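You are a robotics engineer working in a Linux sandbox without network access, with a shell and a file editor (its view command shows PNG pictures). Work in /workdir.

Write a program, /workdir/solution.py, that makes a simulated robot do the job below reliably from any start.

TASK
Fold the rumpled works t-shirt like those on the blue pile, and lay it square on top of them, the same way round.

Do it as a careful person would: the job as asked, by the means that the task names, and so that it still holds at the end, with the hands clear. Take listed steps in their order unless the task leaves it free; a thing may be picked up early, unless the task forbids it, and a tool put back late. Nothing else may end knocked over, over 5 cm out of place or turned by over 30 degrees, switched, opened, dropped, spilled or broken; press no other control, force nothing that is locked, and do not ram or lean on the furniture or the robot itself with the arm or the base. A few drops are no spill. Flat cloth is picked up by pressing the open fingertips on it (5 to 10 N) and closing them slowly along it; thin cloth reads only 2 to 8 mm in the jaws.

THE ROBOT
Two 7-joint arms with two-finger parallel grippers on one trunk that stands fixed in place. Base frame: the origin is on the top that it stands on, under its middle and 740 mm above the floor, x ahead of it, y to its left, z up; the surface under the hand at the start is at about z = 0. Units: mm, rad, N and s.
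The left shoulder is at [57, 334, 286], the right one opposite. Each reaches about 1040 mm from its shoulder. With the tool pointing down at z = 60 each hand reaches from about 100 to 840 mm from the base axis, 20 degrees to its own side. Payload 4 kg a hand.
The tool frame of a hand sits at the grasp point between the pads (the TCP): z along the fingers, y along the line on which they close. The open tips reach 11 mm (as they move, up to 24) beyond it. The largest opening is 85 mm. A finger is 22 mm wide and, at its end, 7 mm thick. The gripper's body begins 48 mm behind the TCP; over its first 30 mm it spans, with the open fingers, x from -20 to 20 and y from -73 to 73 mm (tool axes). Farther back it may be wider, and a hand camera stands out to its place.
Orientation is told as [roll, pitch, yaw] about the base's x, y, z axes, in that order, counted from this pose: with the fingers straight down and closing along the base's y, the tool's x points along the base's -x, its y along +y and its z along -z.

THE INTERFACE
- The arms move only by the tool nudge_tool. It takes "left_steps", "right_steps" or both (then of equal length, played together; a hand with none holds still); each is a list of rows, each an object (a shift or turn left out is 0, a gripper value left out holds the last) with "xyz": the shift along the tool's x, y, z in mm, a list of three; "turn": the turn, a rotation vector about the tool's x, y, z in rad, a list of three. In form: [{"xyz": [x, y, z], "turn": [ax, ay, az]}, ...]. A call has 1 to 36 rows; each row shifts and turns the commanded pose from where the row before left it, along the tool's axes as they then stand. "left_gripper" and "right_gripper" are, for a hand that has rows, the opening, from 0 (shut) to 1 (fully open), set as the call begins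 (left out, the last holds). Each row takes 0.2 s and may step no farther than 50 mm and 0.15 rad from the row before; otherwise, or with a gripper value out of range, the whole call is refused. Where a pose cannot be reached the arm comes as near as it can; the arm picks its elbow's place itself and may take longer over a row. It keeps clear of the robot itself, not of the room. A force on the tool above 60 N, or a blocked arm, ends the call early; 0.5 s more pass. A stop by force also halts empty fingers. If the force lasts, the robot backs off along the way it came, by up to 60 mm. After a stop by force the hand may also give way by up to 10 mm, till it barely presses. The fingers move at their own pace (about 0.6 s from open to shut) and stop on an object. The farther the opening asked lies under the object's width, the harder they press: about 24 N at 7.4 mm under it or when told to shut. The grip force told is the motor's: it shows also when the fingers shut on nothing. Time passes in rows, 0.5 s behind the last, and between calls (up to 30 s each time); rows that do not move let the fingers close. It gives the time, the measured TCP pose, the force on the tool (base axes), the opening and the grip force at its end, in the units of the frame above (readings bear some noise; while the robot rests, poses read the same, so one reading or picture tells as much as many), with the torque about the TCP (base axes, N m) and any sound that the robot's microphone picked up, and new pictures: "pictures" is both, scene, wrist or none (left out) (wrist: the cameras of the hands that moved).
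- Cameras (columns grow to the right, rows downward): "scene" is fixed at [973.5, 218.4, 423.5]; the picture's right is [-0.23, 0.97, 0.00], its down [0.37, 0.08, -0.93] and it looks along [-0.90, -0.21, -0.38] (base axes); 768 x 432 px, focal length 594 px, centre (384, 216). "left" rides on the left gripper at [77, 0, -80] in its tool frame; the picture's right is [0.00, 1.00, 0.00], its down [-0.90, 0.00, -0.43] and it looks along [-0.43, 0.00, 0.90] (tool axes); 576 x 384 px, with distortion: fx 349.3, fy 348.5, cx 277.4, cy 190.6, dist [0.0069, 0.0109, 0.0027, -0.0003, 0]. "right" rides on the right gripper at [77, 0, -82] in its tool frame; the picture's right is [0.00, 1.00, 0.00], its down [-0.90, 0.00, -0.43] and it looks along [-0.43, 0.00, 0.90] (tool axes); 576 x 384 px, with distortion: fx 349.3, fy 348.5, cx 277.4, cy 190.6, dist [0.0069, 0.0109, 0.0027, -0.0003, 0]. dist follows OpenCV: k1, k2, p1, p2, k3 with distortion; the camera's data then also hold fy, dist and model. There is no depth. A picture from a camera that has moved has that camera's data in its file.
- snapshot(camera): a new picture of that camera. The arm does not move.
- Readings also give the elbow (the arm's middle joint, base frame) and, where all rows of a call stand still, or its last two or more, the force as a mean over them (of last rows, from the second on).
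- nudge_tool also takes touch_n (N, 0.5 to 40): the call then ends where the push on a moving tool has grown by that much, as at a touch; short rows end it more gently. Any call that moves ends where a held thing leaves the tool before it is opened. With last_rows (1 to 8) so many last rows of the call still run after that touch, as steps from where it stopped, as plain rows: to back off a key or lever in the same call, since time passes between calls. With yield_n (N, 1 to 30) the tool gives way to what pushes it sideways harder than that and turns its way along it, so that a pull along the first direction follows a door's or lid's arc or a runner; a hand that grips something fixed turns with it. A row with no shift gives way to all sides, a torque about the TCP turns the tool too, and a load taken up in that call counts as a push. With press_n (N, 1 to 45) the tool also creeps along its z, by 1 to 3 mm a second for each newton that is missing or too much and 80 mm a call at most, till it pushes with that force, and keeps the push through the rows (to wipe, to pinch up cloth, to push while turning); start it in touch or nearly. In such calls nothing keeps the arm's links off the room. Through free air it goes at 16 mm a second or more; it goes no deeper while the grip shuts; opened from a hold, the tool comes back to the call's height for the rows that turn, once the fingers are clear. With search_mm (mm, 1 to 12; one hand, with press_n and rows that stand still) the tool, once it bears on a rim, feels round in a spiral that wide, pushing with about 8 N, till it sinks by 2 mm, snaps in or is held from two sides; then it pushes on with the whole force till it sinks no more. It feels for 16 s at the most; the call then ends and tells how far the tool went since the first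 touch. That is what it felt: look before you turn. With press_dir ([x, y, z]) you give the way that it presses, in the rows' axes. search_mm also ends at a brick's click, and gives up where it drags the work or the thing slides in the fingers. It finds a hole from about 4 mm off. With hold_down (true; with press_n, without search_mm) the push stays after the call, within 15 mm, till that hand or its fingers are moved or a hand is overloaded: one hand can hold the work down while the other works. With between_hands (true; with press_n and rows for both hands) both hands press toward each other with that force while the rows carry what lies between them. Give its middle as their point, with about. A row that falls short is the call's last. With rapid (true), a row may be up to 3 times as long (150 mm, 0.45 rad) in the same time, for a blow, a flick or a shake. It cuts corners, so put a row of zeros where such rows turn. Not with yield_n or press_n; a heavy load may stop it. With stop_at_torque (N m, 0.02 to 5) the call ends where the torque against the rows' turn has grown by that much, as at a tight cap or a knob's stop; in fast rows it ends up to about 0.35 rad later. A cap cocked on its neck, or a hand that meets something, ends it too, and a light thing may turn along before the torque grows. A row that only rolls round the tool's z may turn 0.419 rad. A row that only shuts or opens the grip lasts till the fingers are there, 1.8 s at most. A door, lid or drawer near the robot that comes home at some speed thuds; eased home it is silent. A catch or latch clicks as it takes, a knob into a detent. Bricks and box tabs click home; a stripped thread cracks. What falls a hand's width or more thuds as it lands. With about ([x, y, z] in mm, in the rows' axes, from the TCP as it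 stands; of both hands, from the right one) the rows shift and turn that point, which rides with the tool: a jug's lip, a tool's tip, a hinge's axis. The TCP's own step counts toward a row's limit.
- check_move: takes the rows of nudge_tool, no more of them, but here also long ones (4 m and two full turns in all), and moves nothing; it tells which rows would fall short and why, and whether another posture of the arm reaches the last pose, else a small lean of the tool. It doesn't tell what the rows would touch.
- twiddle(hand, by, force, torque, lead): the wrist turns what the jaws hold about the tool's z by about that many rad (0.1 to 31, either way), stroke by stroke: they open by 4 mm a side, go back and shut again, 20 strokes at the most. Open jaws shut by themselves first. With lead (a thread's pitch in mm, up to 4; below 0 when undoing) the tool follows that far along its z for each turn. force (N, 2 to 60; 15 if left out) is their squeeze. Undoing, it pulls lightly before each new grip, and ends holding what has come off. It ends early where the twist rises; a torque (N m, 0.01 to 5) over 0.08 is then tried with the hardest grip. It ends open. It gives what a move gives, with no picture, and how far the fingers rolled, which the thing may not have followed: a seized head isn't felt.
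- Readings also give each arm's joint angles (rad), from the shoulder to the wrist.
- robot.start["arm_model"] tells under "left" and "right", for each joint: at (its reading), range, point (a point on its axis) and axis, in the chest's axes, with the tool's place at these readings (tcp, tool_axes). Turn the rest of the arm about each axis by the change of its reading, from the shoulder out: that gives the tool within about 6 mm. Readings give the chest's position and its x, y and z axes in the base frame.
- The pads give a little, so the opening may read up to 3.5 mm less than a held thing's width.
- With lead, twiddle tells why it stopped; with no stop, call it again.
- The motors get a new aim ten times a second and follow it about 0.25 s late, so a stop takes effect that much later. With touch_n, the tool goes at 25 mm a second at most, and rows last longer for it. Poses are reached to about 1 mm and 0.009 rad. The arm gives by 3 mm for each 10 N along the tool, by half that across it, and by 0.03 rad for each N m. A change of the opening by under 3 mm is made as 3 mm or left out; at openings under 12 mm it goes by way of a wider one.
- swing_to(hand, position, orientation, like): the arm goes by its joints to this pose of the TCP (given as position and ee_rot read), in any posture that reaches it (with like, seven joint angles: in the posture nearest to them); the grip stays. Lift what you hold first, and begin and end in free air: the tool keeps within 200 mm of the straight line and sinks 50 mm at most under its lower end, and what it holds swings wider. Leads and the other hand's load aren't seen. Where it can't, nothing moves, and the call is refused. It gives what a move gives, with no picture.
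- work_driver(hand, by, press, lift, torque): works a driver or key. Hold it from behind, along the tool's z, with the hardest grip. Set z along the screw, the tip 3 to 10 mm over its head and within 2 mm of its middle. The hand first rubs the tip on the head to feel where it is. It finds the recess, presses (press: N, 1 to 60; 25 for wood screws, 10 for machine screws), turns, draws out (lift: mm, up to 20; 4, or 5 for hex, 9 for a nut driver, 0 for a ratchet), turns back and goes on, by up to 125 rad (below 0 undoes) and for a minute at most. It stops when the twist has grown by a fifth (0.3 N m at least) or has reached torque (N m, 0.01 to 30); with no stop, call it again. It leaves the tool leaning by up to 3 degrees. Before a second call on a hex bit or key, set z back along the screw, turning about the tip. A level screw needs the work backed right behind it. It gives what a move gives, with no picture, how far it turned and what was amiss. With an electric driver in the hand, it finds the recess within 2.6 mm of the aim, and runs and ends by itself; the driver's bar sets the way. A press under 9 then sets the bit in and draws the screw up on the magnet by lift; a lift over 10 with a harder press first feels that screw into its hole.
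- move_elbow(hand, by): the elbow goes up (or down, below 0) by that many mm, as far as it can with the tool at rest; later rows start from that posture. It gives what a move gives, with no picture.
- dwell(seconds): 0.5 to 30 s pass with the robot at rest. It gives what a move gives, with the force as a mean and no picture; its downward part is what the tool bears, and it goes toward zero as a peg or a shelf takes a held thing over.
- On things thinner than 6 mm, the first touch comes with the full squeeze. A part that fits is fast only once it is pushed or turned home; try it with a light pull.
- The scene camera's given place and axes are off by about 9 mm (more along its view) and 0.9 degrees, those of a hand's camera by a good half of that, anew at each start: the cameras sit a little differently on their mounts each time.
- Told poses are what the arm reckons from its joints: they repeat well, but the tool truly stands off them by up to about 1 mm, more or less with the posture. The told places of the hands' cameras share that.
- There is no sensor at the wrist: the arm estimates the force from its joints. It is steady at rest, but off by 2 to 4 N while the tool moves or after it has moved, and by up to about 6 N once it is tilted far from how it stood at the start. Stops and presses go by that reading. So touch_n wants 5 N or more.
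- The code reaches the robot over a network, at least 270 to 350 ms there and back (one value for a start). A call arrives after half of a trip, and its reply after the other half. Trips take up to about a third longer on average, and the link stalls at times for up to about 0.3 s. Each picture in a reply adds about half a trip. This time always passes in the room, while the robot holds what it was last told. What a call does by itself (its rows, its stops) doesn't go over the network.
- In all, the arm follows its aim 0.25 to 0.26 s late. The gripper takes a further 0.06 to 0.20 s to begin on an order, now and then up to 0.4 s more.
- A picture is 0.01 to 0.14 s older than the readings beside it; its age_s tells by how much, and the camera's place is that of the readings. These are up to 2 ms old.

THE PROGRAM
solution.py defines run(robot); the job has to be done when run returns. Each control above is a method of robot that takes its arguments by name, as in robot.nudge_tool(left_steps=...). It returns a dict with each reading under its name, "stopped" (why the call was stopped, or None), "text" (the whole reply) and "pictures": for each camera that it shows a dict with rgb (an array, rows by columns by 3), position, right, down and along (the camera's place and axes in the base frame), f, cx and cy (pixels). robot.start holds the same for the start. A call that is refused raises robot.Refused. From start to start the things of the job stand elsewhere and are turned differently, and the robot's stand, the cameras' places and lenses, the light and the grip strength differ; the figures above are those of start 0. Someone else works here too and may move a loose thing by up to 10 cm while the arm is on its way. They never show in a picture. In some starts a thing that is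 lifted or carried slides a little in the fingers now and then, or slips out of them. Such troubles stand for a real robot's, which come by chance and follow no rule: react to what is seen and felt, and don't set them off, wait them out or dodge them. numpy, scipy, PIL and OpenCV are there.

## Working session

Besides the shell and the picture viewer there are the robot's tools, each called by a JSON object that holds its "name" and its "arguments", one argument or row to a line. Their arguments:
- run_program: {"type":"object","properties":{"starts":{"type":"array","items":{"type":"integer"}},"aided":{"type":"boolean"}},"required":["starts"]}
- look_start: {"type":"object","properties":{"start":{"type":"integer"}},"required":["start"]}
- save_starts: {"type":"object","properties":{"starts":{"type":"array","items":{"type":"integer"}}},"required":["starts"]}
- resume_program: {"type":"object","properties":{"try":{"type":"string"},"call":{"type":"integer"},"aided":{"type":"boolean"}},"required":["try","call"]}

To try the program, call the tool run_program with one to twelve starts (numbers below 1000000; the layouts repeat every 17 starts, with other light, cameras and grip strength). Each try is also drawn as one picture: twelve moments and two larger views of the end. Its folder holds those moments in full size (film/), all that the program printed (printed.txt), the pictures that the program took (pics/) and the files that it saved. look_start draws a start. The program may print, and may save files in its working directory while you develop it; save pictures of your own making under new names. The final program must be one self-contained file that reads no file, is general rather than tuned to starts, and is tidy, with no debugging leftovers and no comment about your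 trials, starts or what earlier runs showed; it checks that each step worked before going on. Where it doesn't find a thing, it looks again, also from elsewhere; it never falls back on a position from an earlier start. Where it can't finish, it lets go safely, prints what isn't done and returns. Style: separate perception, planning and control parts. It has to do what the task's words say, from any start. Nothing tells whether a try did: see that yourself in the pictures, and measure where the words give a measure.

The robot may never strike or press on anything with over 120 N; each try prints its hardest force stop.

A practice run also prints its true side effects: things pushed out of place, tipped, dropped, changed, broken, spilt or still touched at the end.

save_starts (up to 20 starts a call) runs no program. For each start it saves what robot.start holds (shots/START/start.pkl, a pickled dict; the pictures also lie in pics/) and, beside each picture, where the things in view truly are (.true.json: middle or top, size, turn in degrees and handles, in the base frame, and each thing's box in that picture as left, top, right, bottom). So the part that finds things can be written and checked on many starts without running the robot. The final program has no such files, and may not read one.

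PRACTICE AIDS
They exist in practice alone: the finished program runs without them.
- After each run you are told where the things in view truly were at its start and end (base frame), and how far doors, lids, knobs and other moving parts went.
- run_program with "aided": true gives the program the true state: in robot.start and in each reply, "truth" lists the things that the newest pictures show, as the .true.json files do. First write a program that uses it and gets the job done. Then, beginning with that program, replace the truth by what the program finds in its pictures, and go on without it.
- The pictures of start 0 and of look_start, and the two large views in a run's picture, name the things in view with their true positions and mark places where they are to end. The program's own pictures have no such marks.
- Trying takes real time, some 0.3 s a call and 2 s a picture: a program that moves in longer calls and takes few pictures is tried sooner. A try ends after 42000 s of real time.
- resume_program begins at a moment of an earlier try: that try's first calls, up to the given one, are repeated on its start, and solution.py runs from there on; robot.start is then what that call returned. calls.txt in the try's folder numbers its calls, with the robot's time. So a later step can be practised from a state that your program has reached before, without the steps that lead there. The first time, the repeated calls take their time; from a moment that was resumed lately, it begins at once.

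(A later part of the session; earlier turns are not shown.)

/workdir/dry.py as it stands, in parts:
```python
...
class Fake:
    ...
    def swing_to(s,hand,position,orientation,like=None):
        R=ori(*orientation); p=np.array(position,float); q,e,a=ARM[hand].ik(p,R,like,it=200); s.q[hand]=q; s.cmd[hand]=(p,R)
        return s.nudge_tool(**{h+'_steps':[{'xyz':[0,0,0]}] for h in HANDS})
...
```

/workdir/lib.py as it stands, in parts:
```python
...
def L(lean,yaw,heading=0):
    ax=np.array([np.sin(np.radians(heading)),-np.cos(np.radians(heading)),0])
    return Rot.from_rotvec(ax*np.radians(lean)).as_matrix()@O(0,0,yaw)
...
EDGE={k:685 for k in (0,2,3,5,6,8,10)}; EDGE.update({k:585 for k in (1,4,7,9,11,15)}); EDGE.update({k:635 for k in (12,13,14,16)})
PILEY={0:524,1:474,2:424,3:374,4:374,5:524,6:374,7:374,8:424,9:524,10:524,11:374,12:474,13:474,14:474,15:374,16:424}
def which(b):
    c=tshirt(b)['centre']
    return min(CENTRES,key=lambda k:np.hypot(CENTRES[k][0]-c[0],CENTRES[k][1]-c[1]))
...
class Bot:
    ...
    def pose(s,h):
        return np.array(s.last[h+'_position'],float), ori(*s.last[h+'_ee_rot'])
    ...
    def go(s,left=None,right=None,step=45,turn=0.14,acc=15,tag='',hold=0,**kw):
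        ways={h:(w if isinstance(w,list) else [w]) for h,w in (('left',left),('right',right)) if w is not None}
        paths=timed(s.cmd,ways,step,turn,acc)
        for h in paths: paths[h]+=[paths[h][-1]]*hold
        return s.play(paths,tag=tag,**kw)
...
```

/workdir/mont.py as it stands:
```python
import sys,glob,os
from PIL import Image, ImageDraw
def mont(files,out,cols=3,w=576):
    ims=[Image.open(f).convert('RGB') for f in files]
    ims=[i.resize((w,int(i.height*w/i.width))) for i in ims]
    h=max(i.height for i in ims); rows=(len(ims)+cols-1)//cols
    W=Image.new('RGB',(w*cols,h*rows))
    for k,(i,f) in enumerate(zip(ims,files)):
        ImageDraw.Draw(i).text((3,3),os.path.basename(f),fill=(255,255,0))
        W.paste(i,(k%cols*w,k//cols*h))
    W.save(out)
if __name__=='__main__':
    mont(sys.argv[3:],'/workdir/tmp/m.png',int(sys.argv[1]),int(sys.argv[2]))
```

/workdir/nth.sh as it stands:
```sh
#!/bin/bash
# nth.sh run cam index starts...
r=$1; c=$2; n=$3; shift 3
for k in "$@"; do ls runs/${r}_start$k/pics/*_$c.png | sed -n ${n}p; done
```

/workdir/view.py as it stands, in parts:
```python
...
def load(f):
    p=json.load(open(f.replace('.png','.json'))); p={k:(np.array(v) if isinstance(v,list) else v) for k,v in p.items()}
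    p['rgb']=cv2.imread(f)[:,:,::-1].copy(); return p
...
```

View /workdir/tmp/m.png

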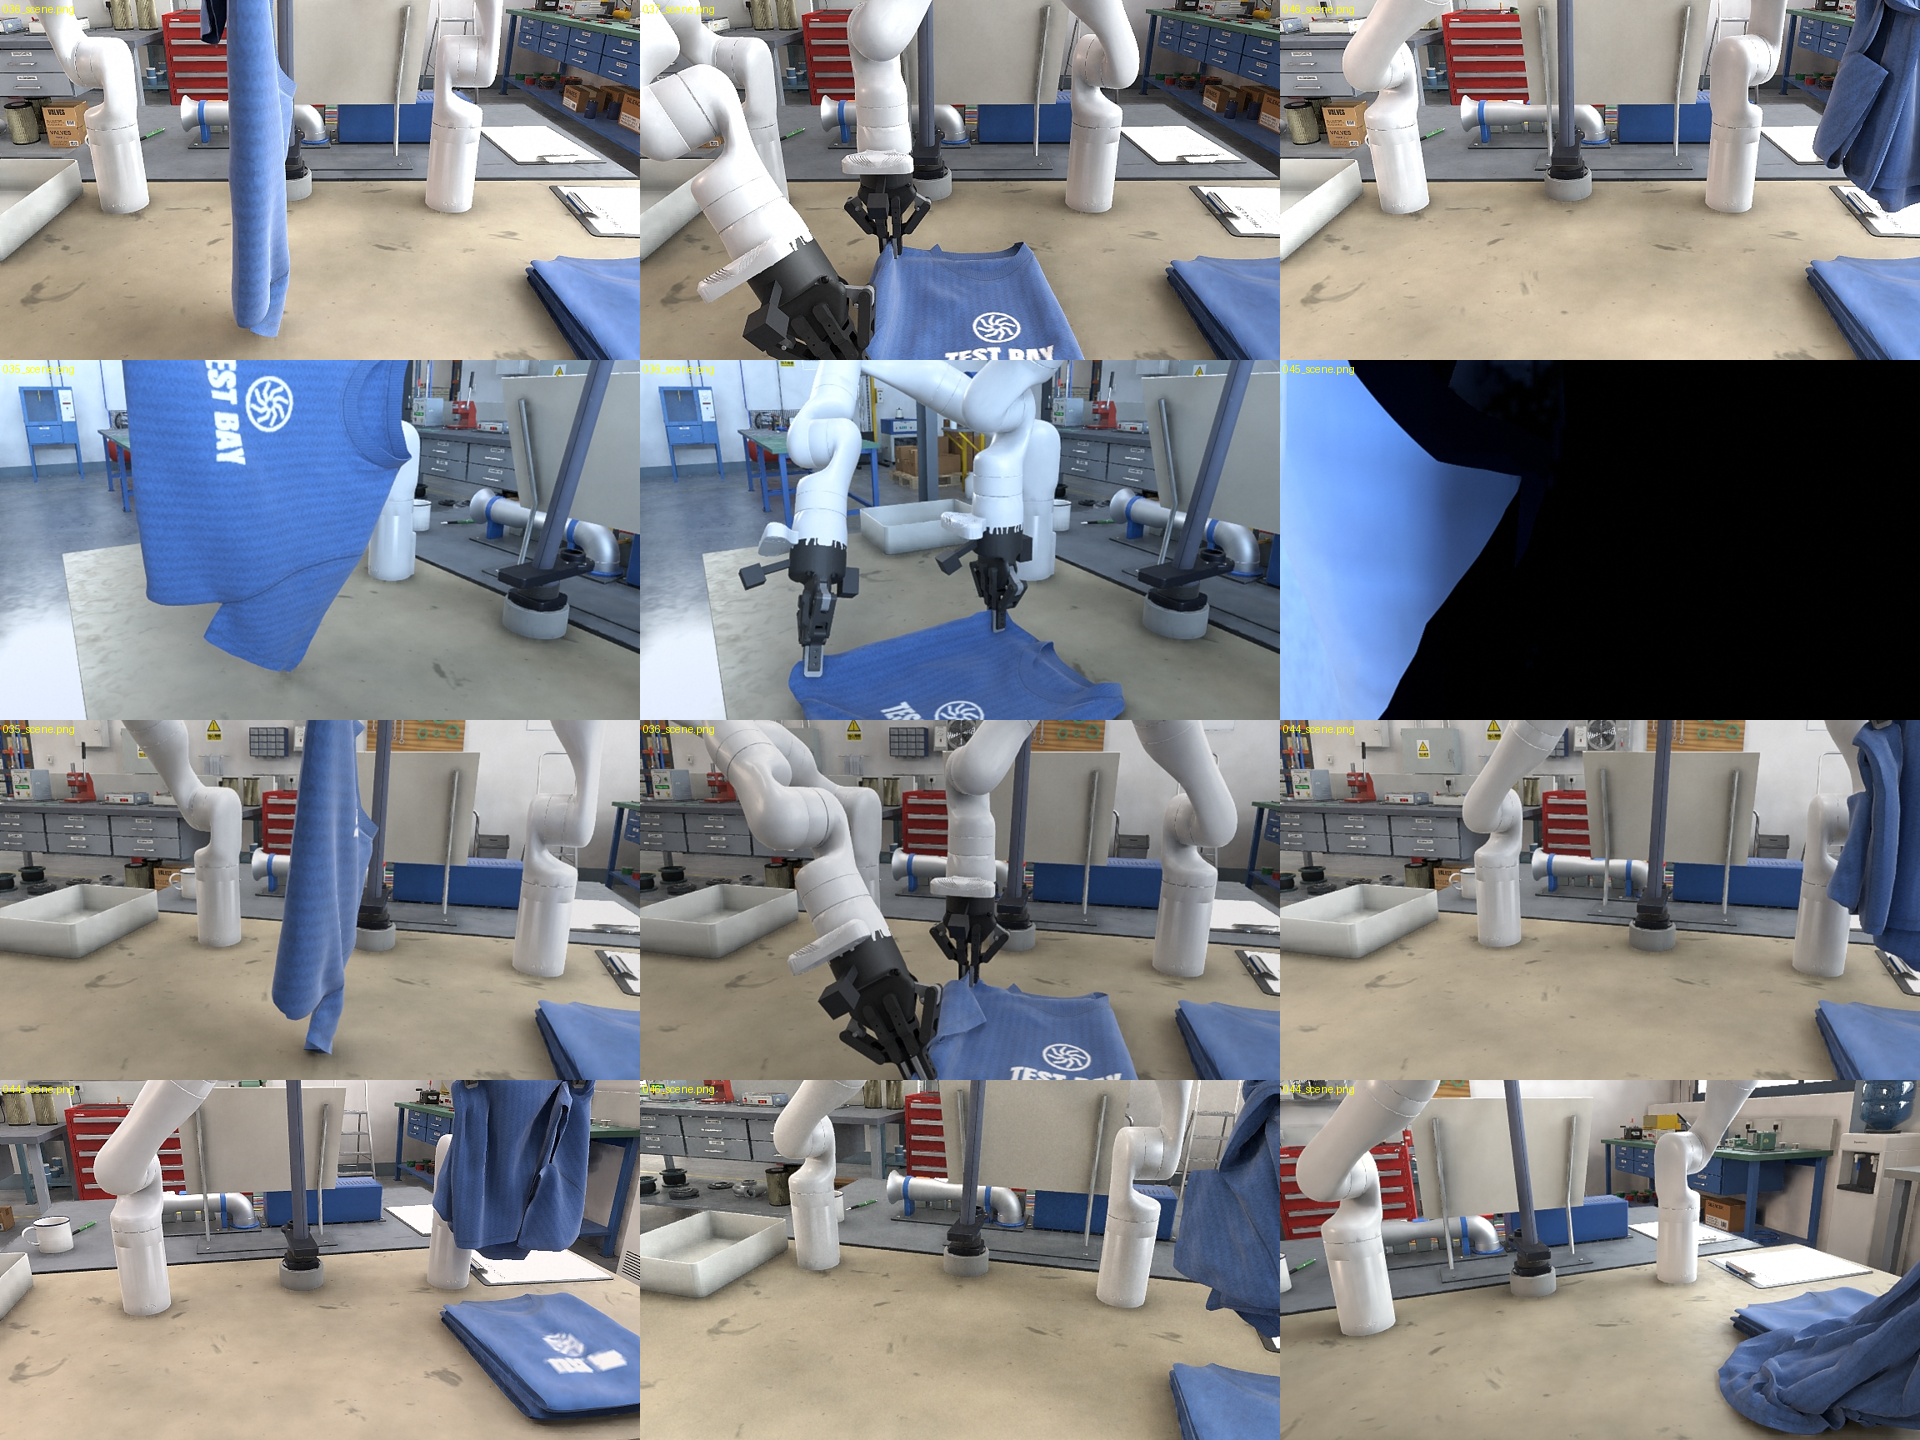

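```bash
cd /workdir; S="0 2 3 5 6 8 9 10 11 14 15 16"; for k in $S; do echo "== $k"; grep -v '^      q' runs/009_start$k/log.txt | grep -A1 -E '^(7 drop|10 hem grip|11 lift)' | grep -v -E '^--|drop|11 lift' | sed 's/t=[0-9.]* [0-9:]*//; s/      cloth//; s/open.*//' | cut -c1-130; grep '^H:' runs/009_start$k/log.txt | cut -c1-48; done; python3 view.py "170,700,-430,260" 1.45 8 4 $(./nth.sh 009 right 8 $S)
```

```text
== 0
 [[437, 273, 2], [327, -210, 2], [535, 36, 30], [604, 17, 28]] neck [625.0, 143.0, 13.0] 
10 hem grip   | l [448, 249, 27] F8 w3.8 g24 | r [348, -193, 26] F7 w3.8 g24
 [[263, 133, 701], [258, -329, 712], [293, -354, 165], [328, 139, 168]] neck [253.0, -97.0, 62.0] 
H: neck 232.0 fold 606.0 sides 142.0 -338.0 left
== 2
 [[332, 180, 2], [398, -310, 2], [505, -5, 31], [577, 4, 27]] neck [556.0, 129.0, 12.0] 
10 hem grip   | l [348, 161, 26] F7 w3.7 g32 | r [412, -286, 26] F10 w4.0 g32
 [[262, 134, 703], [266, -338, 706], [310, -372, 172], [328, 146, 171]] neck [259.0, -92.0, 66.0] 
H: neck 240.0 fold 610.0 sides 150.0 -340.0 left
== 3
 [[441, 143, 2], [355, -344, 2], [550, -88, 31], [620, -106, 30]] neck [628.0, 26.0, 13.0] 
10 hem grip   | l [455, 120, 27] F5 w4.0 g44 | r [374, -327, 26] F9 w4.0 g10
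 [[260, 136, 702], [267, -330, 707], [338, -350, 166], [319, 91, 169]] neck [257.0, -83.0, 64.0] 
H: neck 230.0 fold 602.0 sides 148.0 -332.0 left
== 5
 [[399, 338, 2], [363, -154, 2], [534, 120, 29], [604, 113, 28]] neck [604.0, 232.0, 18.0] 
10 hem grip   | l [413, 316, 26] F6 w4.3 g42 | r [381, -133, 26] F12 w3.5 g42
 [[262, 128, 701], [259, -333, 712], [294, -341, 165], [302, 103, 168]] neck [255.0, -91.0, 68.0] 
H: neck 234.0 fold 608.0 sides 150.0 -336.0 left
== 6
 [[378, 135, 2], [326, -356, 2], [507, -81, 30], [575, -93, 28]] neck [571.0, 29.0, 15.0] 
10 hem grip   | l [392, 113, 26] F10 w4.5 g41 | r [347, -336, 26] F13 w3.3 g41
 [[263, 129, 698], [259, -333, 713], [300, -330, 167], [304, 101, 166]] neck [257.0, -98.0, 65.0] 
H: neck 236.0 fold 608.0 sides 150.0 -344.0 left
== 8
 [[415, 164, 2], [426, -330, 2], [572, -34, 31], [639, -38, 28]] neck [614.0, 67.0, 25.0] 
10 hem grip   | l [431, 143, 26] F6 w4.0 g26 | r [443, -309, 26] F7 w4.0 g26
 [[261, 135, 704], [263, -339, 708], [340, -358, 175], [308, 156, 169]] neck [257.0, -95.0, 65.0] 
H: neck 224.0 fold 602.0 sides 158.0 -336.0 left
== 9
 [[269, 252, 2], [323, -240, 2], [445, 78, 28], [510, 70, 27]] neck [477.0, 190.0, 13.0] 
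10 hem grip   | l [286, 234, 27] F9 w3.9 g34 | r [337, -217, 26] F11 w3.9 g26
 [[236, 124, 700], [242, -332, 707], [291, -356, 173], [297, 137, 173]] neck [226.0, -95.0, 66.0] 
H: neck 200.0 fold 576.0 sides 134.0 -338.0 left
== 10
 [[385, 281, 2], [315, -209, 2], [501, 57, 30], [572, 40, 28]] neck [564.0, 167.0, 10.0] 
10 hem grip   | l [399, 258, 26] F9 w4.0 g38 | r [333, -191, 26] F8 w3.6 g38
 [[262, 135, 697], [267, -329, 707], [338, -333, 168], [273, 169, 168]] neck [269.0, -97.0, 65.0] 
H: neck 250.0 fold 614.0 sides 152.0 -332.0 left
== 11
 [[320, 155, 2], [232, -332, 2], [440, -67, 27], [498, -87, 28]] neck [506.0, 34.0, 13.0] 
10 hem grip   | l [334, 130, 26] F10 w4.8 g20 | r [251, -311, 27] F3 w4.0 g20
 [[235, 134, 700], [241, -329, 704], [242, -370, 172], [309, 135, 170]] neck [239.0, -94.0, 64.0] 
H: neck 202.0 fold 576.0 sides 138.0 -334.0 left
== 14
 [[370, 219, 2], [274, -265, 2], [475, -9, 31], [545, -28, 27]] neck [559.0, 86.0, 23.0] 
10 hem grip   | l [382, 196, 26] F7 w4.3 g21 | r [293, -249, 27] F11 w3.6 g21
 [[263, 130, 699], [265, -322, 698], [297, -338, 165], [266, 159, 167]] neck [262.0, -95.0, 64.0] 
H: neck 224.0 fold 602.0 sides 142.0 -338.0 left
== 15
 [[332, 160, 2], [234, -326, 2], [436, -75, 28], [505, -87, 28]] neck [508.0, 32.0, 14.0] 
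10 hem grip   | l [344, 135, 26] F5 w4.8 g28 | r [253, -304, 27] F5 w3.3 g28
 [[236, 136, 696], [245, -331, 705], [289, -323, 165], [308, 122, 171]] neck [239.0, -89.0, 64.0] 
H: neck 206.0 fold 580.0 sides 156.0 -340.0 left
== 16
 [[394, 161, 2], [283, -322, 2], [490, -73, 31], [560, -94, 28]] neck [565.0, 22.0, 20.0] 
10 hem grip   | l [405, 137, 26] F8 w4.0 g34 | r [303, -305, 28] F11 w3.6 g34
 [[263, 135, 697], [269, -327, 701], [298, -344, 164], [302, 97, 167]] neck [252.0, -95.0, 63.0] 
H: neck 238.0 fold 608.0 sides 156.0 -330.0 left
```

View /workdir/tmp/m.png

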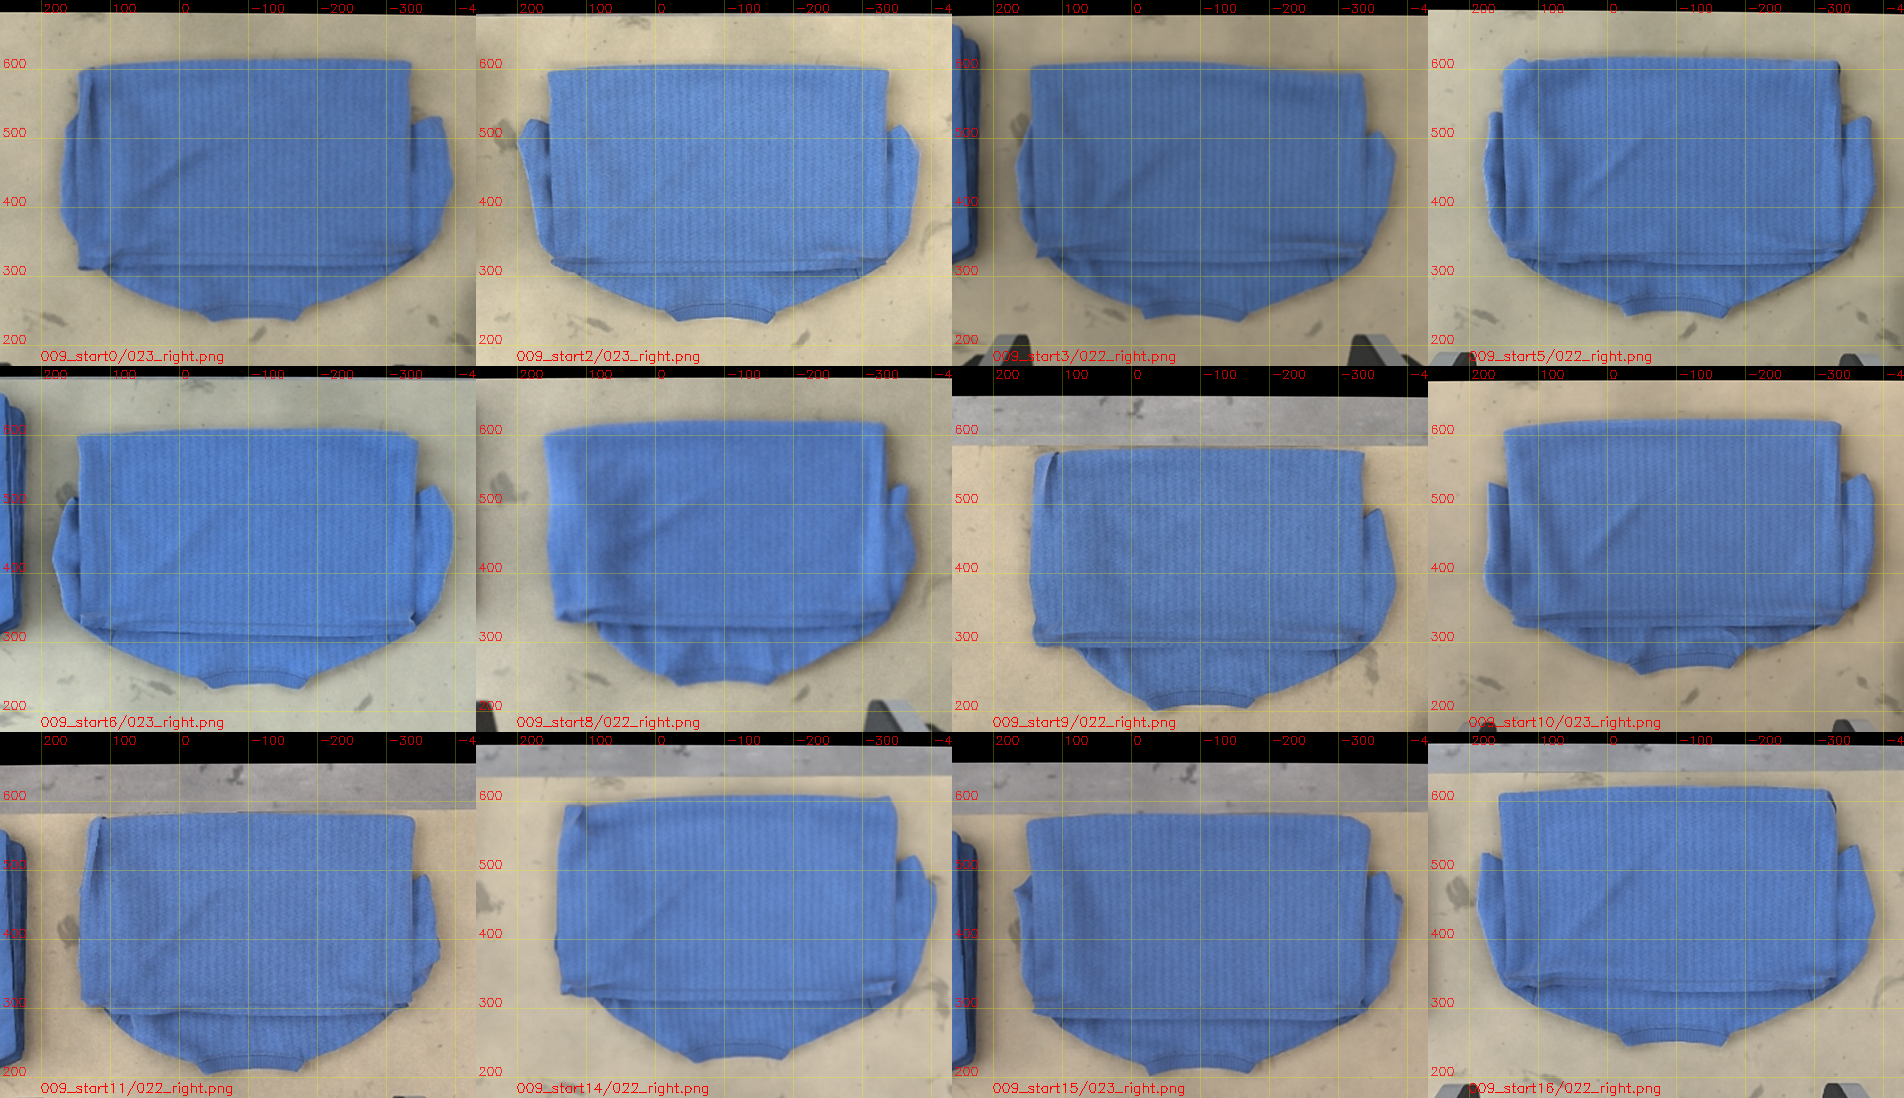

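```bash
cd /workdir; python3 mont.py 3 576 $(./nth.sh 009 right 1 0) $(./nth.sh 009 right 2 0) $(./nth.sh 009 right 3 0) $(./nth.sh 009 left 1 0) $(./nth.sh 009 left 2 0) $(./nth.sh 009 left 3 0) $(./nth.sh 009 right 1 11) $(./nth.sh 009 right 2 11) $(./nth.sh 009 right 3 11); cat runs/009_start0/pics/006_right.json; echo; python3 -c "
import pickle; s=pickle.load(open('shots/0/start.pkl','rb')); print({k:(v if k!='rgb' else v.shape) for k,v in s['pictures']['right'].items()}); import cv2,scipy; print(cv2.__version__,scipy.__version__)"
```

```text
{"position": [313.8, -59.0, 684.3], "right": [-0.0005, -1.0, 0.0029], "down": [-1.0, 0.0006, 0.0061], "along": [-0.0061, -0.0029, -1.0], "f": 349.3, "cx": 277.4, "cy": 190.6, "fy": 348.5, "dist": [0.0069, 0.0109, 0.0027, -0.0003, 0], "model": "radial", "age_s": 0.02}
{'position': array([ 367.1, -116.2,  367.6]), 'right': array([4.0e-04, 1.0e+00, 1.1e-03]), 'down': array([ 9.028e-01, -8.000e-04,  4.300e-01]), 'along': array([ 4.300e-01,  8.000e-04, -9.028e-01]), 'f': 349.3, 'cx': 277.4, 'cy': 190.6, 'fy': 348.5, 'dist': array([ 0.0069,  0.0109,  0.0027, -0.0003,  0.    ]), 'model': 'radial', 'age_s': 0.038, 'rgb': (384, 576, 3)}
4.12.0 1.16.1
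```

View /workdir/tmp/m.png

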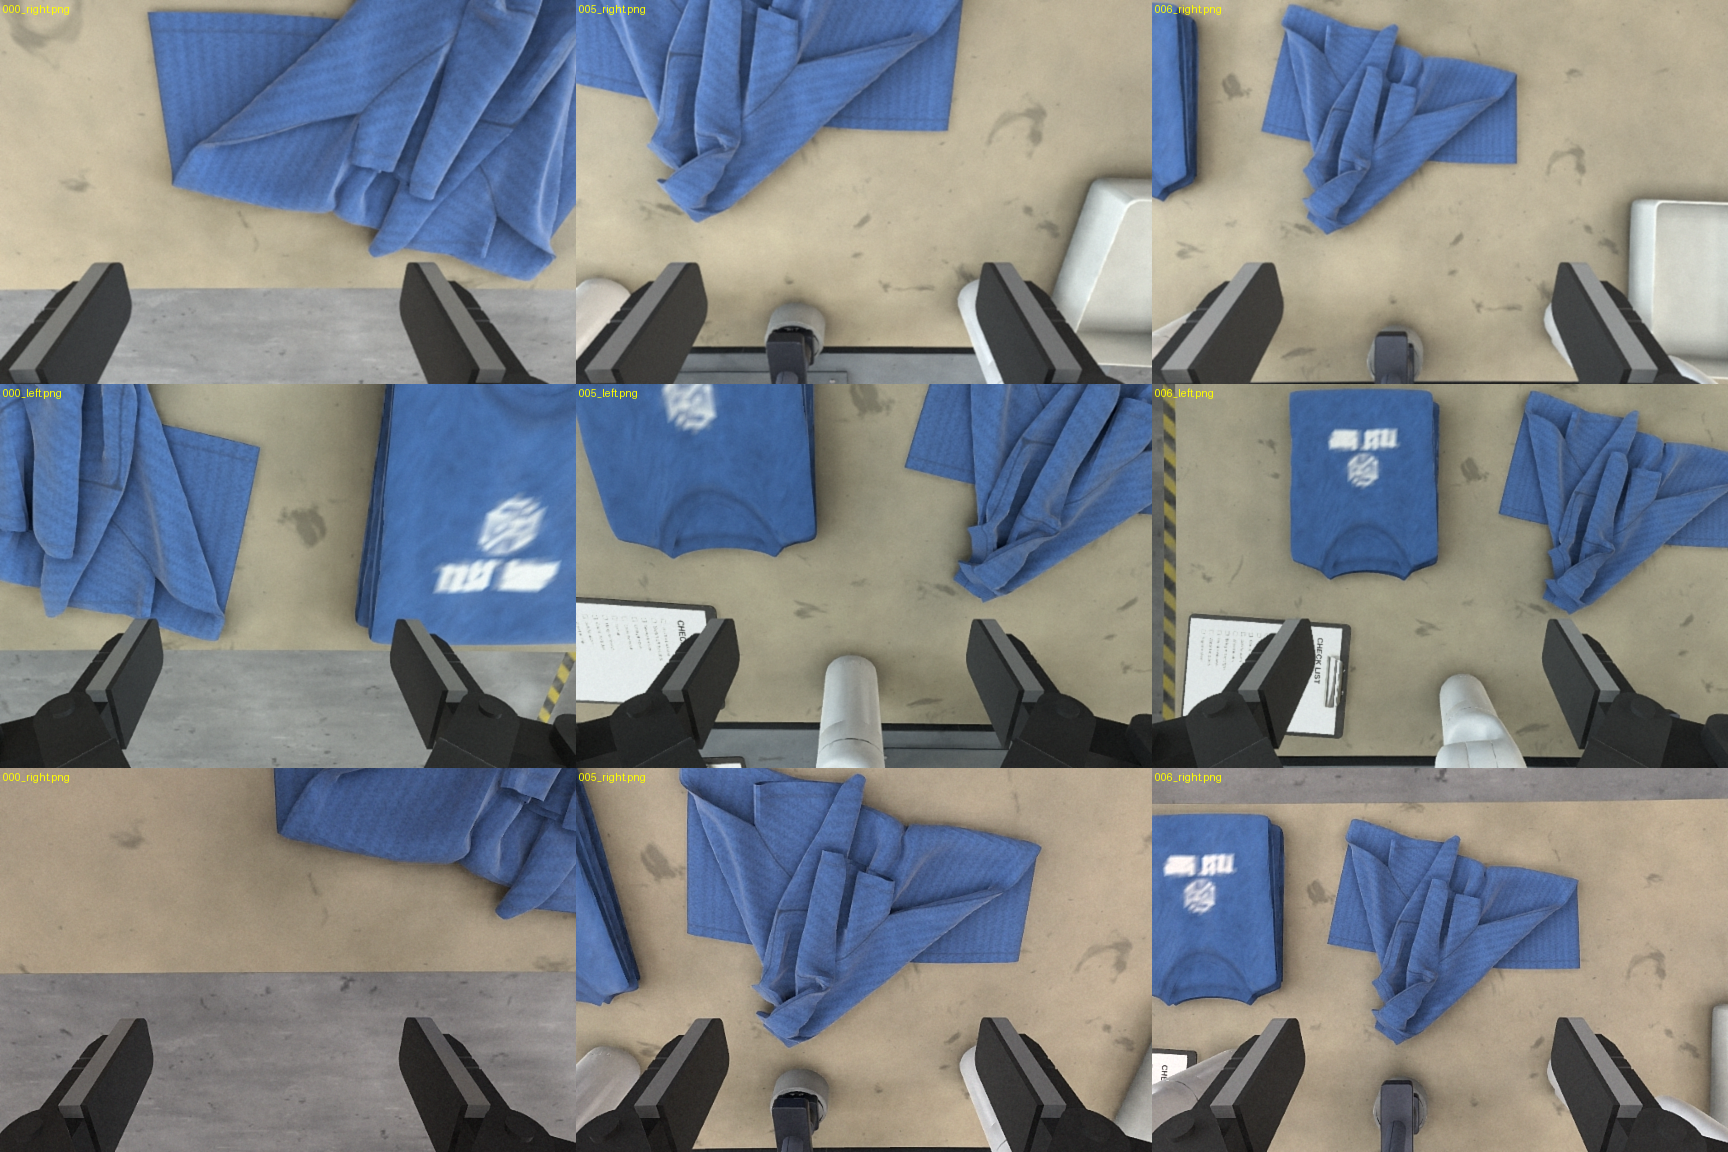

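```bash
cd /workdir; cp solution.py exp9.py; cat > solution.py <<'E'
import sys; sys.path.insert(0,'/workdir')
from lib import *
FAST=dict(step=49,turn=0.149,acc=49)
def cam(p,yaw,lean=25.5):
    R=L(lean,yaw,yaw-180); return np.array(p,float)-R@[77,0,-81],R
def run(robot):
    import contextlib
    with open('log.txt','w',buffering=1) as f, contextlib.redirect_stdout(f):
        b=Bot(robot)
        for h,y in (('left',330),('right',-330)):
            b.last=robot.swing_to(hand=h,position=[400,y,400],orientation=[0,0,np.pi],like=[0,0.1,0,1.4,0,1.6,0]); b.cmd[h]=b.pose(h)
        for (x,dy,z),yaw,lean in (((400,0,470),270,25.5),((540,0,470),180,0),((400,0,470),90,25.5),((340,0,685),180,25.5)):
            b.go(left=cam((x,360+dy,z),yaw,lean),right=cam((x,-80+dy,z),yaw,lean),**FAST,hold=1,pictures='wrist',left_gripper=1,right_gripper=1)
        k=which(b)
        b.go(left=cam((EDGE[k]-208.5,PILEY[k],560),180),**FAST,hold=1,pictures='wrist')
    print([l for l in open('log.txt') if '!!' in l])
E
python3 dry.py solution 0 9; grep '\*\*' log.txt; rm log.txt
```

```text
===== 0
[]
===== 9
[]
```

{"name": "run_program", "arguments": {
  "starts": [0,1,3,4,5,7,8,9,12,13,15,16],
  "aided": true
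}}

```text
start 0: the program ran to its end; ended at 33 s after 7 calls; force stops 0; side effects: none; picture: runs/010_start0/film.png
truly, at the start (base frame, mm): works t-shirt middle [460.0, 43.0, 12.0], its own corners (two of the hem, then the upper outer ends) [[426.0, 261.0, 2.0], [362.0, -232.0, 2.0], [508.0, 23.0, 34.0], [608.0, 26.0, 28.0]], the middle of its top edge [281.0, 155.0, 2.0], 37% lying open; folded works t-shirt middle [477.0, 524.0, 29.0], turned 91.0 degrees; folded works t-shirt middle [459.0, 519.0, 9.0], turned 89.0 degrees
truly, at the end (base frame, mm): works t-shirt middle [460.0, 43.0, 12.0], its own corners (two of the hem, then the upper outer ends) [[426.0, 261.0, 2.0], [362.0, -232.0, 2.0], [508.0, 23.0, 34.0], [608.0, 26.0, 28.0]], the middle of its top edge [281.0, 155.0, 2.0], 37% lying open; folded works t-shirt middle [477.0, 524.0, 29.0], turned 91.0 degrees; folded works t-shirt middle [459.0, 519.0, 9.0], turned 89.0 degrees
[]

start 1: the program ran to its end; ended at 32 s after 7 calls; force stops 0; side effects: none; picture: runs/010_start1/film.png
truly, at the start (base frame, mm): works t-shirt middle [313.0, 13.0, 12.0], its own corners (two of the hem, then the upper outer ends) [[217.0, 211.0, 2.0], [298.0, -279.0, 2.0], [364.0, 7.0, 34.0], [459.0, 39.0, 28.0]], the middle of its top edge [109.0, 68.0, 2.0], 37% lying open; folded works t-shirt middle [377.0, 474.0, 29.0], turned 91.0 degrees; folded works t-shirt middle [359.0, 469.0, 9.0], turned 89.0 degrees
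truly, at the end (base frame, mm): works t-shirt middle [313.0, 13.0, 12.0], its own corners (two of the hem, then the upper outer ends) [[217.0, 211.0, 2.0], [298.0, -279.0, 2.0], [364.0, 7.0, 34.0], [459.0, 39.0, 28.0]], the middle of its top edge [109.0, 68.0, 2.0], 37% lying open; folded works t-shirt middle [377.0, 474.0, 29.0], turned 91.0 degrees; folded works t-shirt middle [359.0, 469.0, 9.0], turned 89.0 degrees
[]

start 3: the program ran to its end; ended at 32 s after 7 calls; force stops 0; side effects: none; picture: runs/010_start3/film.png
truly, at the start (base frame, mm): works t-shirt middle [476.0, -84.0, 12.0], its own corners (two of the hem, then the upper outer ends) [[431.0, 132.0, 2.0], [390.0, -364.0, 2.0], [524.0, -102.0, 34.0], [624.0, -95.0, 28.0]], the middle of its top edge [292.0, 20.0, 2.0], 37% lying open; folded works t-shirt middle [477.0, 374.0, 29.0], turned 91.0 degrees; folded works t-shirt middle [459.0, 369.0, 9.0], turned 89.0 degrees
truly, at the end (base frame, mm): works t-shirt middle [476.0, -84.0, 12.0], its own corners (two of the hem, then the upper outer ends) [[431.0, 132.0, 2.0], [390.0, -364.0, 2.0], [524.0, -102.0, 34.0], [624.0, -95.0, 28.0]], the middle of its top edge [292.0, 20.0, 2.0], 37% lying open; folded works t-shirt middle [477.0, 374.0, 29.0], turned 91.0 degrees; folded works t-shirt middle [459.0, 369.0, 9.0], turned 89.0 degrees
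[]

start 4: the program ran to its end; ended at 31 s after 7 calls; force stops 0; side effects: none; picture: runs/010_start4/film.png
truly, at the start (base frame, mm): works t-shirt middle [325.0, -102.0, 12.0], its own corners (two of the hem, then the upper outer ends) [[245.0, 103.0, 2.0], [288.0, -393.0, 2.0], [376.0, -112.0, 34.0], [473.0, -88.0, 28.0]], the middle of its top edge [126.0, -32.0, 2.0], 37% lying open; folded works t-shirt middle [377.0, 374.0, 29.0], turned 91.0 degrees; folded works t-shirt middle [359.0, 369.0, 9.0], turned 89.0 degrees
truly, at the end (base frame, mm): works t-shirt middle [325.0, -102.0, 12.0], its own corners (two of the hem, then the upper outer ends) [[245.0, 103.0, 2.0], [288.0, -393.0, 2.0], [376.0, -112.0, 34.0], [473.0, -88.0, 28.0]], the middle of its top edge [126.0, -32.0, 2.0], 37% lying open; folded works t-shirt middle [377.0, 374.0, 29.0], turned 91.0 degrees; folded works t-shirt middle [359.0, 369.0, 9.0], turned 89.0 degrees
[]

start 5: the program ran to its end; ended at 34 s after 7 calls; force stops 0; side effects: none; picture: runs/010_start5/film.png
truly, at the start (base frame, mm): works t-shirt middle [457.0, 116.0, 12.0], its own corners (two of the hem, then the upper outer ends) [[390.0, 326.0, 2.0], [401.0, -171.0, 2.0], [507.0, 103.0, 34.0], [606.0, 121.0, 28.0]], the middle of its top edge [263.0, 200.0, 2.0], 37% lying open; folded works t-shirt middle [477.0, 524.0, 29.0], turned 91.0 degrees; folded works t-shirt middle [459.0, 519.0, 9.0], turned 89.0 degrees
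truly, at the end (base frame, mm): works t-shirt middle [457.0, 116.0, 12.0], its own corners (two of the hem, then the upper outer ends) [[390.0, 326.0, 2.0], [401.0, -171.0, 2.0], [507.0, 103.0, 34.0], [606.0, 121.0, 28.0]], the middle of its top edge [263.0, 200.0, 2.0], 37% lying open; folded works t-shirt middle [477.0, 524.0, 29.0], turned 91.0 degrees; folded works t-shirt middle [459.0, 519.0, 9.0], turned 89.0 degrees
[]

start 7: the program ran to its end; ended at 32 s after 7 calls; force stops 0; side effects: none; picture: runs/010_start7/film.png
truly, at the start (base frame, mm): works t-shirt middle [316.0, -66.0, 12.0], its own corners (two of the hem, then the upper outer ends) [[233.0, 138.0, 2.0], [282.0, -357.0, 2.0], [366.0, -75.0, 34.0], [463.0, -50.0, 28.0]], the middle of its top edge [116.0, 2.0, 2.0], 37% lying open; folded works t-shirt middle [377.0, 374.0, 29.0], turned 91.0 degrees; folded works t-shirt middle [359.0, 369.0, 9.0], turned 89.0 degrees
truly, at the end (base frame, mm): works t-shirt middle [316.0, -66.0, 12.0], its own corners (two of the hem, then the upper outer ends) [[233.0, 138.0, 2.0], [282.0, -357.0, 2.0], [366.0, -75.0, 34.0], [463.0, -50.0, 28.0]], the middle of its top edge [116.0, 2.0, 2.0], 37% lying open; folded works t-shirt middle [377.0, 374.0, 29.0], turned 91.0 degrees; folded works t-shirt middle [359.0, 369.0, 9.0], turned 89.0 degrees
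[]

start 8: the program ran to its end; ended at 33 s after 7 calls; force stops 0; side effects: none; picture: runs/010_start8/film.png
truly, at the start (base frame, mm): works t-shirt middle [492.0, -51.0, 12.0], its own corners (two of the hem, then the upper outer ends) [[408.0, 153.0, 2.0], [459.0, -342.0, 2.0], [542.0, -60.0, 34.0], [639.0, -34.0, 28.0]], the middle of its top edge [292.0, 17.0, 2.0], 36% lying open; folded works t-shirt middle [476.0, 424.0, 29.0], turned 91.0 degrees; folded works t-shirt middle [459.0, 419.0, 9.0], turned 89.0 degrees
truly, at the end (base frame, mm): works t-shirt middle [492.0, -51.0, 12.0], its own corners (two of the hem, then the upper outer ends) [[408.0, 153.0, 2.0], [459.0, -342.0, 2.0], [542.0, -60.0, 34.0], [639.0, -34.0, 28.0]], the middle of its top edge [292.0, 17.0, 2.0], 36% lying open; folded works t-shirt middle [476.0, 424.0, 29.0], turned 91.0 degrees; folded works t-shirt middle [459.0, 419.0, 9.0], turned 89.0 degrees
[]

start 9: the program ran to its end; ended at 33 s after 7 calls; force stops 0; side effects: none; picture: runs/010_start9/film.png
truly, at the start (base frame, mm): works t-shirt middle [366.0, 43.0, 12.0], its own corners (two of the hem, then the upper outer ends) [[263.0, 238.0, 2.0], [362.0, -250.0, 2.0], [418.0, 39.0, 34.0], [512.0, 74.0, 28.0]], the middle of its top edge [161.0, 91.0, 2.0], 37% lying open; folded works t-shirt middle [376.0, 524.0, 29.0], turned 91.0 degrees; folded works t-shirt middle [359.0, 519.0, 9.0], turned 89.0 degrees
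truly, at the end (base frame, mm): works t-shirt middle [366.0, 43.0, 12.0], its own corners (two of the hem, then the upper outer ends) [[263.0, 238.0, 2.0], [362.0, -250.0, 2.0], [418.0, 39.0, 34.0], [512.0, 74.0, 28.0]], the middle of its top edge [161.0, 91.0, 2.0], 37% lying open; folded works t-shirt middle [376.0, 524.0, 29.0], turned 91.0 degrees; folded works t-shirt middle [359.0, 519.0, 9.0], turned 89.0 degrees
[]

start 12: the program ran to its end; ended at 33 s after 7 calls; force stops 0; side effects: none; picture: runs/010_start12/film.png
truly, at the start (base frame, mm): works t-shirt middle [347.0, 38.0, 12.0], its own corners (two of the hem, then the upper outer ends) [[217.0, 216.0, 2.0], [383.0, -253.0, 2.0], [398.0, 41.0, 34.0], [486.0, 89.0, 28.0]], the middle of its top edge [137.0, 56.0, 2.0], 37% lying open; folded works t-shirt middle [427.0, 474.0, 29.0], turned 91.0 degrees; folded works t-shirt middle [409.0, 469.0, 9.0], turned 89.0 degrees
truly, at the end (base frame, mm): works t-shirt middle [347.0, 38.0, 12.0], its own corners (two of the hem, then the upper outer ends) [[217.0, 216.0, 2.0], [383.0, -253.0, 2.0], [398.0, 41.0, 34.0], [486.0, 89.0, 28.0]], the middle of its top edge [137.0, 56.0, 2.0], 37% lying open; folded works t-shirt middle [427.0, 474.0, 29.0], turned 91.0 degrees; folded works t-shirt middle [409.0, 469.0, 9.0], turned 89.0 degrees
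[]

start 13: the program ran to its end; ended at 32 s after 7 calls; force stops 0; side effects: none; picture: runs/010_start13/film.png
truly, at the start (base frame, mm): works t-shirt middle [370.0, 29.0, 12.0], its own corners (two of the hem, then the upper outer ends) [[242.0, 209.0, 2.0], [405.0, -261.0, 2.0], [421.0, 32.0, 34.0], [510.0, 79.0, 28.0]], the middle of its top edge [160.0, 49.0, 2.0], 37% lying open; folded works t-shirt middle [427.0, 474.0, 29.0], turned 91.0 degrees; folded works t-shirt middle [409.0, 469.0, 9.0], turned 89.0 degrees
truly, at the end (base frame, mm): works t-shirt middle [370.0, 29.0, 12.0], its own corners (two of the hem, then the upper outer ends) [[242.0, 209.0, 2.0], [405.0, -261.0, 2.0], [421.0, 32.0, 34.0], [510.0, 79.0, 28.0]], the middle of its top edge [160.0, 49.0, 2.0], 37% lying open; folded works t-shirt middle [427.0, 474.0, 29.0], turned 91.0 degrees; folded works t-shirt middle [409.0, 469.0, 9.0], turned 89.0 degrees
[]

start 15: the program ran to its end; ended at 33 s after 7 calls; force stops 0; side effects: none; picture: runs/010_start15/film.png
truly, at the start (base frame, mm): works t-shirt middle [359.0, -67.0, 12.0], its own corners (two of the hem, then the upper outer ends) [[323.0, 150.0, 2.0], [262.0, -344.0, 2.0], [407.0, -87.0, 34.0], [507.0, -84.0, 28.0]], the middle of its top edge [179.0, 43.0, 2.0], 37% lying open; folded works t-shirt middle [377.0, 374.0, 29.0], turned 91.0 degrees; folded works t-shirt middle [359.0, 369.0, 9.0], turned 89.0 degrees
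truly, at the end (base frame, mm): works t-shirt middle [359.0, -67.0, 12.0], its own corners (two of the hem, then the upper outer ends) [[323.0, 150.0, 2.0], [262.0, -344.0, 2.0], [407.0, -87.0, 34.0], [507.0, -84.0, 28.0]], the middle of its top edge [179.0, 43.0, 2.0], 37% lying open; folded works t-shirt middle [377.0, 374.0, 29.0], turned 91.0 degrees; folded works t-shirt middle [359.0, 369.0, 9.0], turned 89.0 degrees
[]

start 16: the program ran to its end; ended at 34 s after 7 calls; force stops 0; side effects: none; picture: runs/010_start16/film.png
truly, at the start (base frame, mm): works t-shirt middle [415.0, -66.0, 12.0], its own corners (two of the hem, then the upper outer ends) [[385.0, 152.0, 2.0], [311.0, -340.0, 2.0], [462.0, -88.0, 34.0], [562.0, -87.0, 28.0]], the middle of its top edge [238.0, 49.0, 2.0], 37% lying open; folded works t-shirt middle [427.0, 424.0, 29.0], turned 91.0 degrees; folded works t-shirt middle [409.0, 419.0, 9.0], turned 89.0 degrees
truly, at the end (base frame, mm): works t-shirt middle [415.0, -66.0, 12.0], its own corners (two of the hem, then the upper outer ends) [[385.0, 152.0, 2.0], [311.0, -340.0, 2.0], [462.0, -88.0, 34.0], [562.0, -87.0, 28.0]], the middle of its top edge [238.0, 49.0, 2.0], 37% lying open; folded works t-shirt middle [427.0, 424.0, 29.0], turned 91.0 degrees; folded works t-shirt middle [409.0, 419.0, 9.0], turned 89.0 degrees
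[]
```

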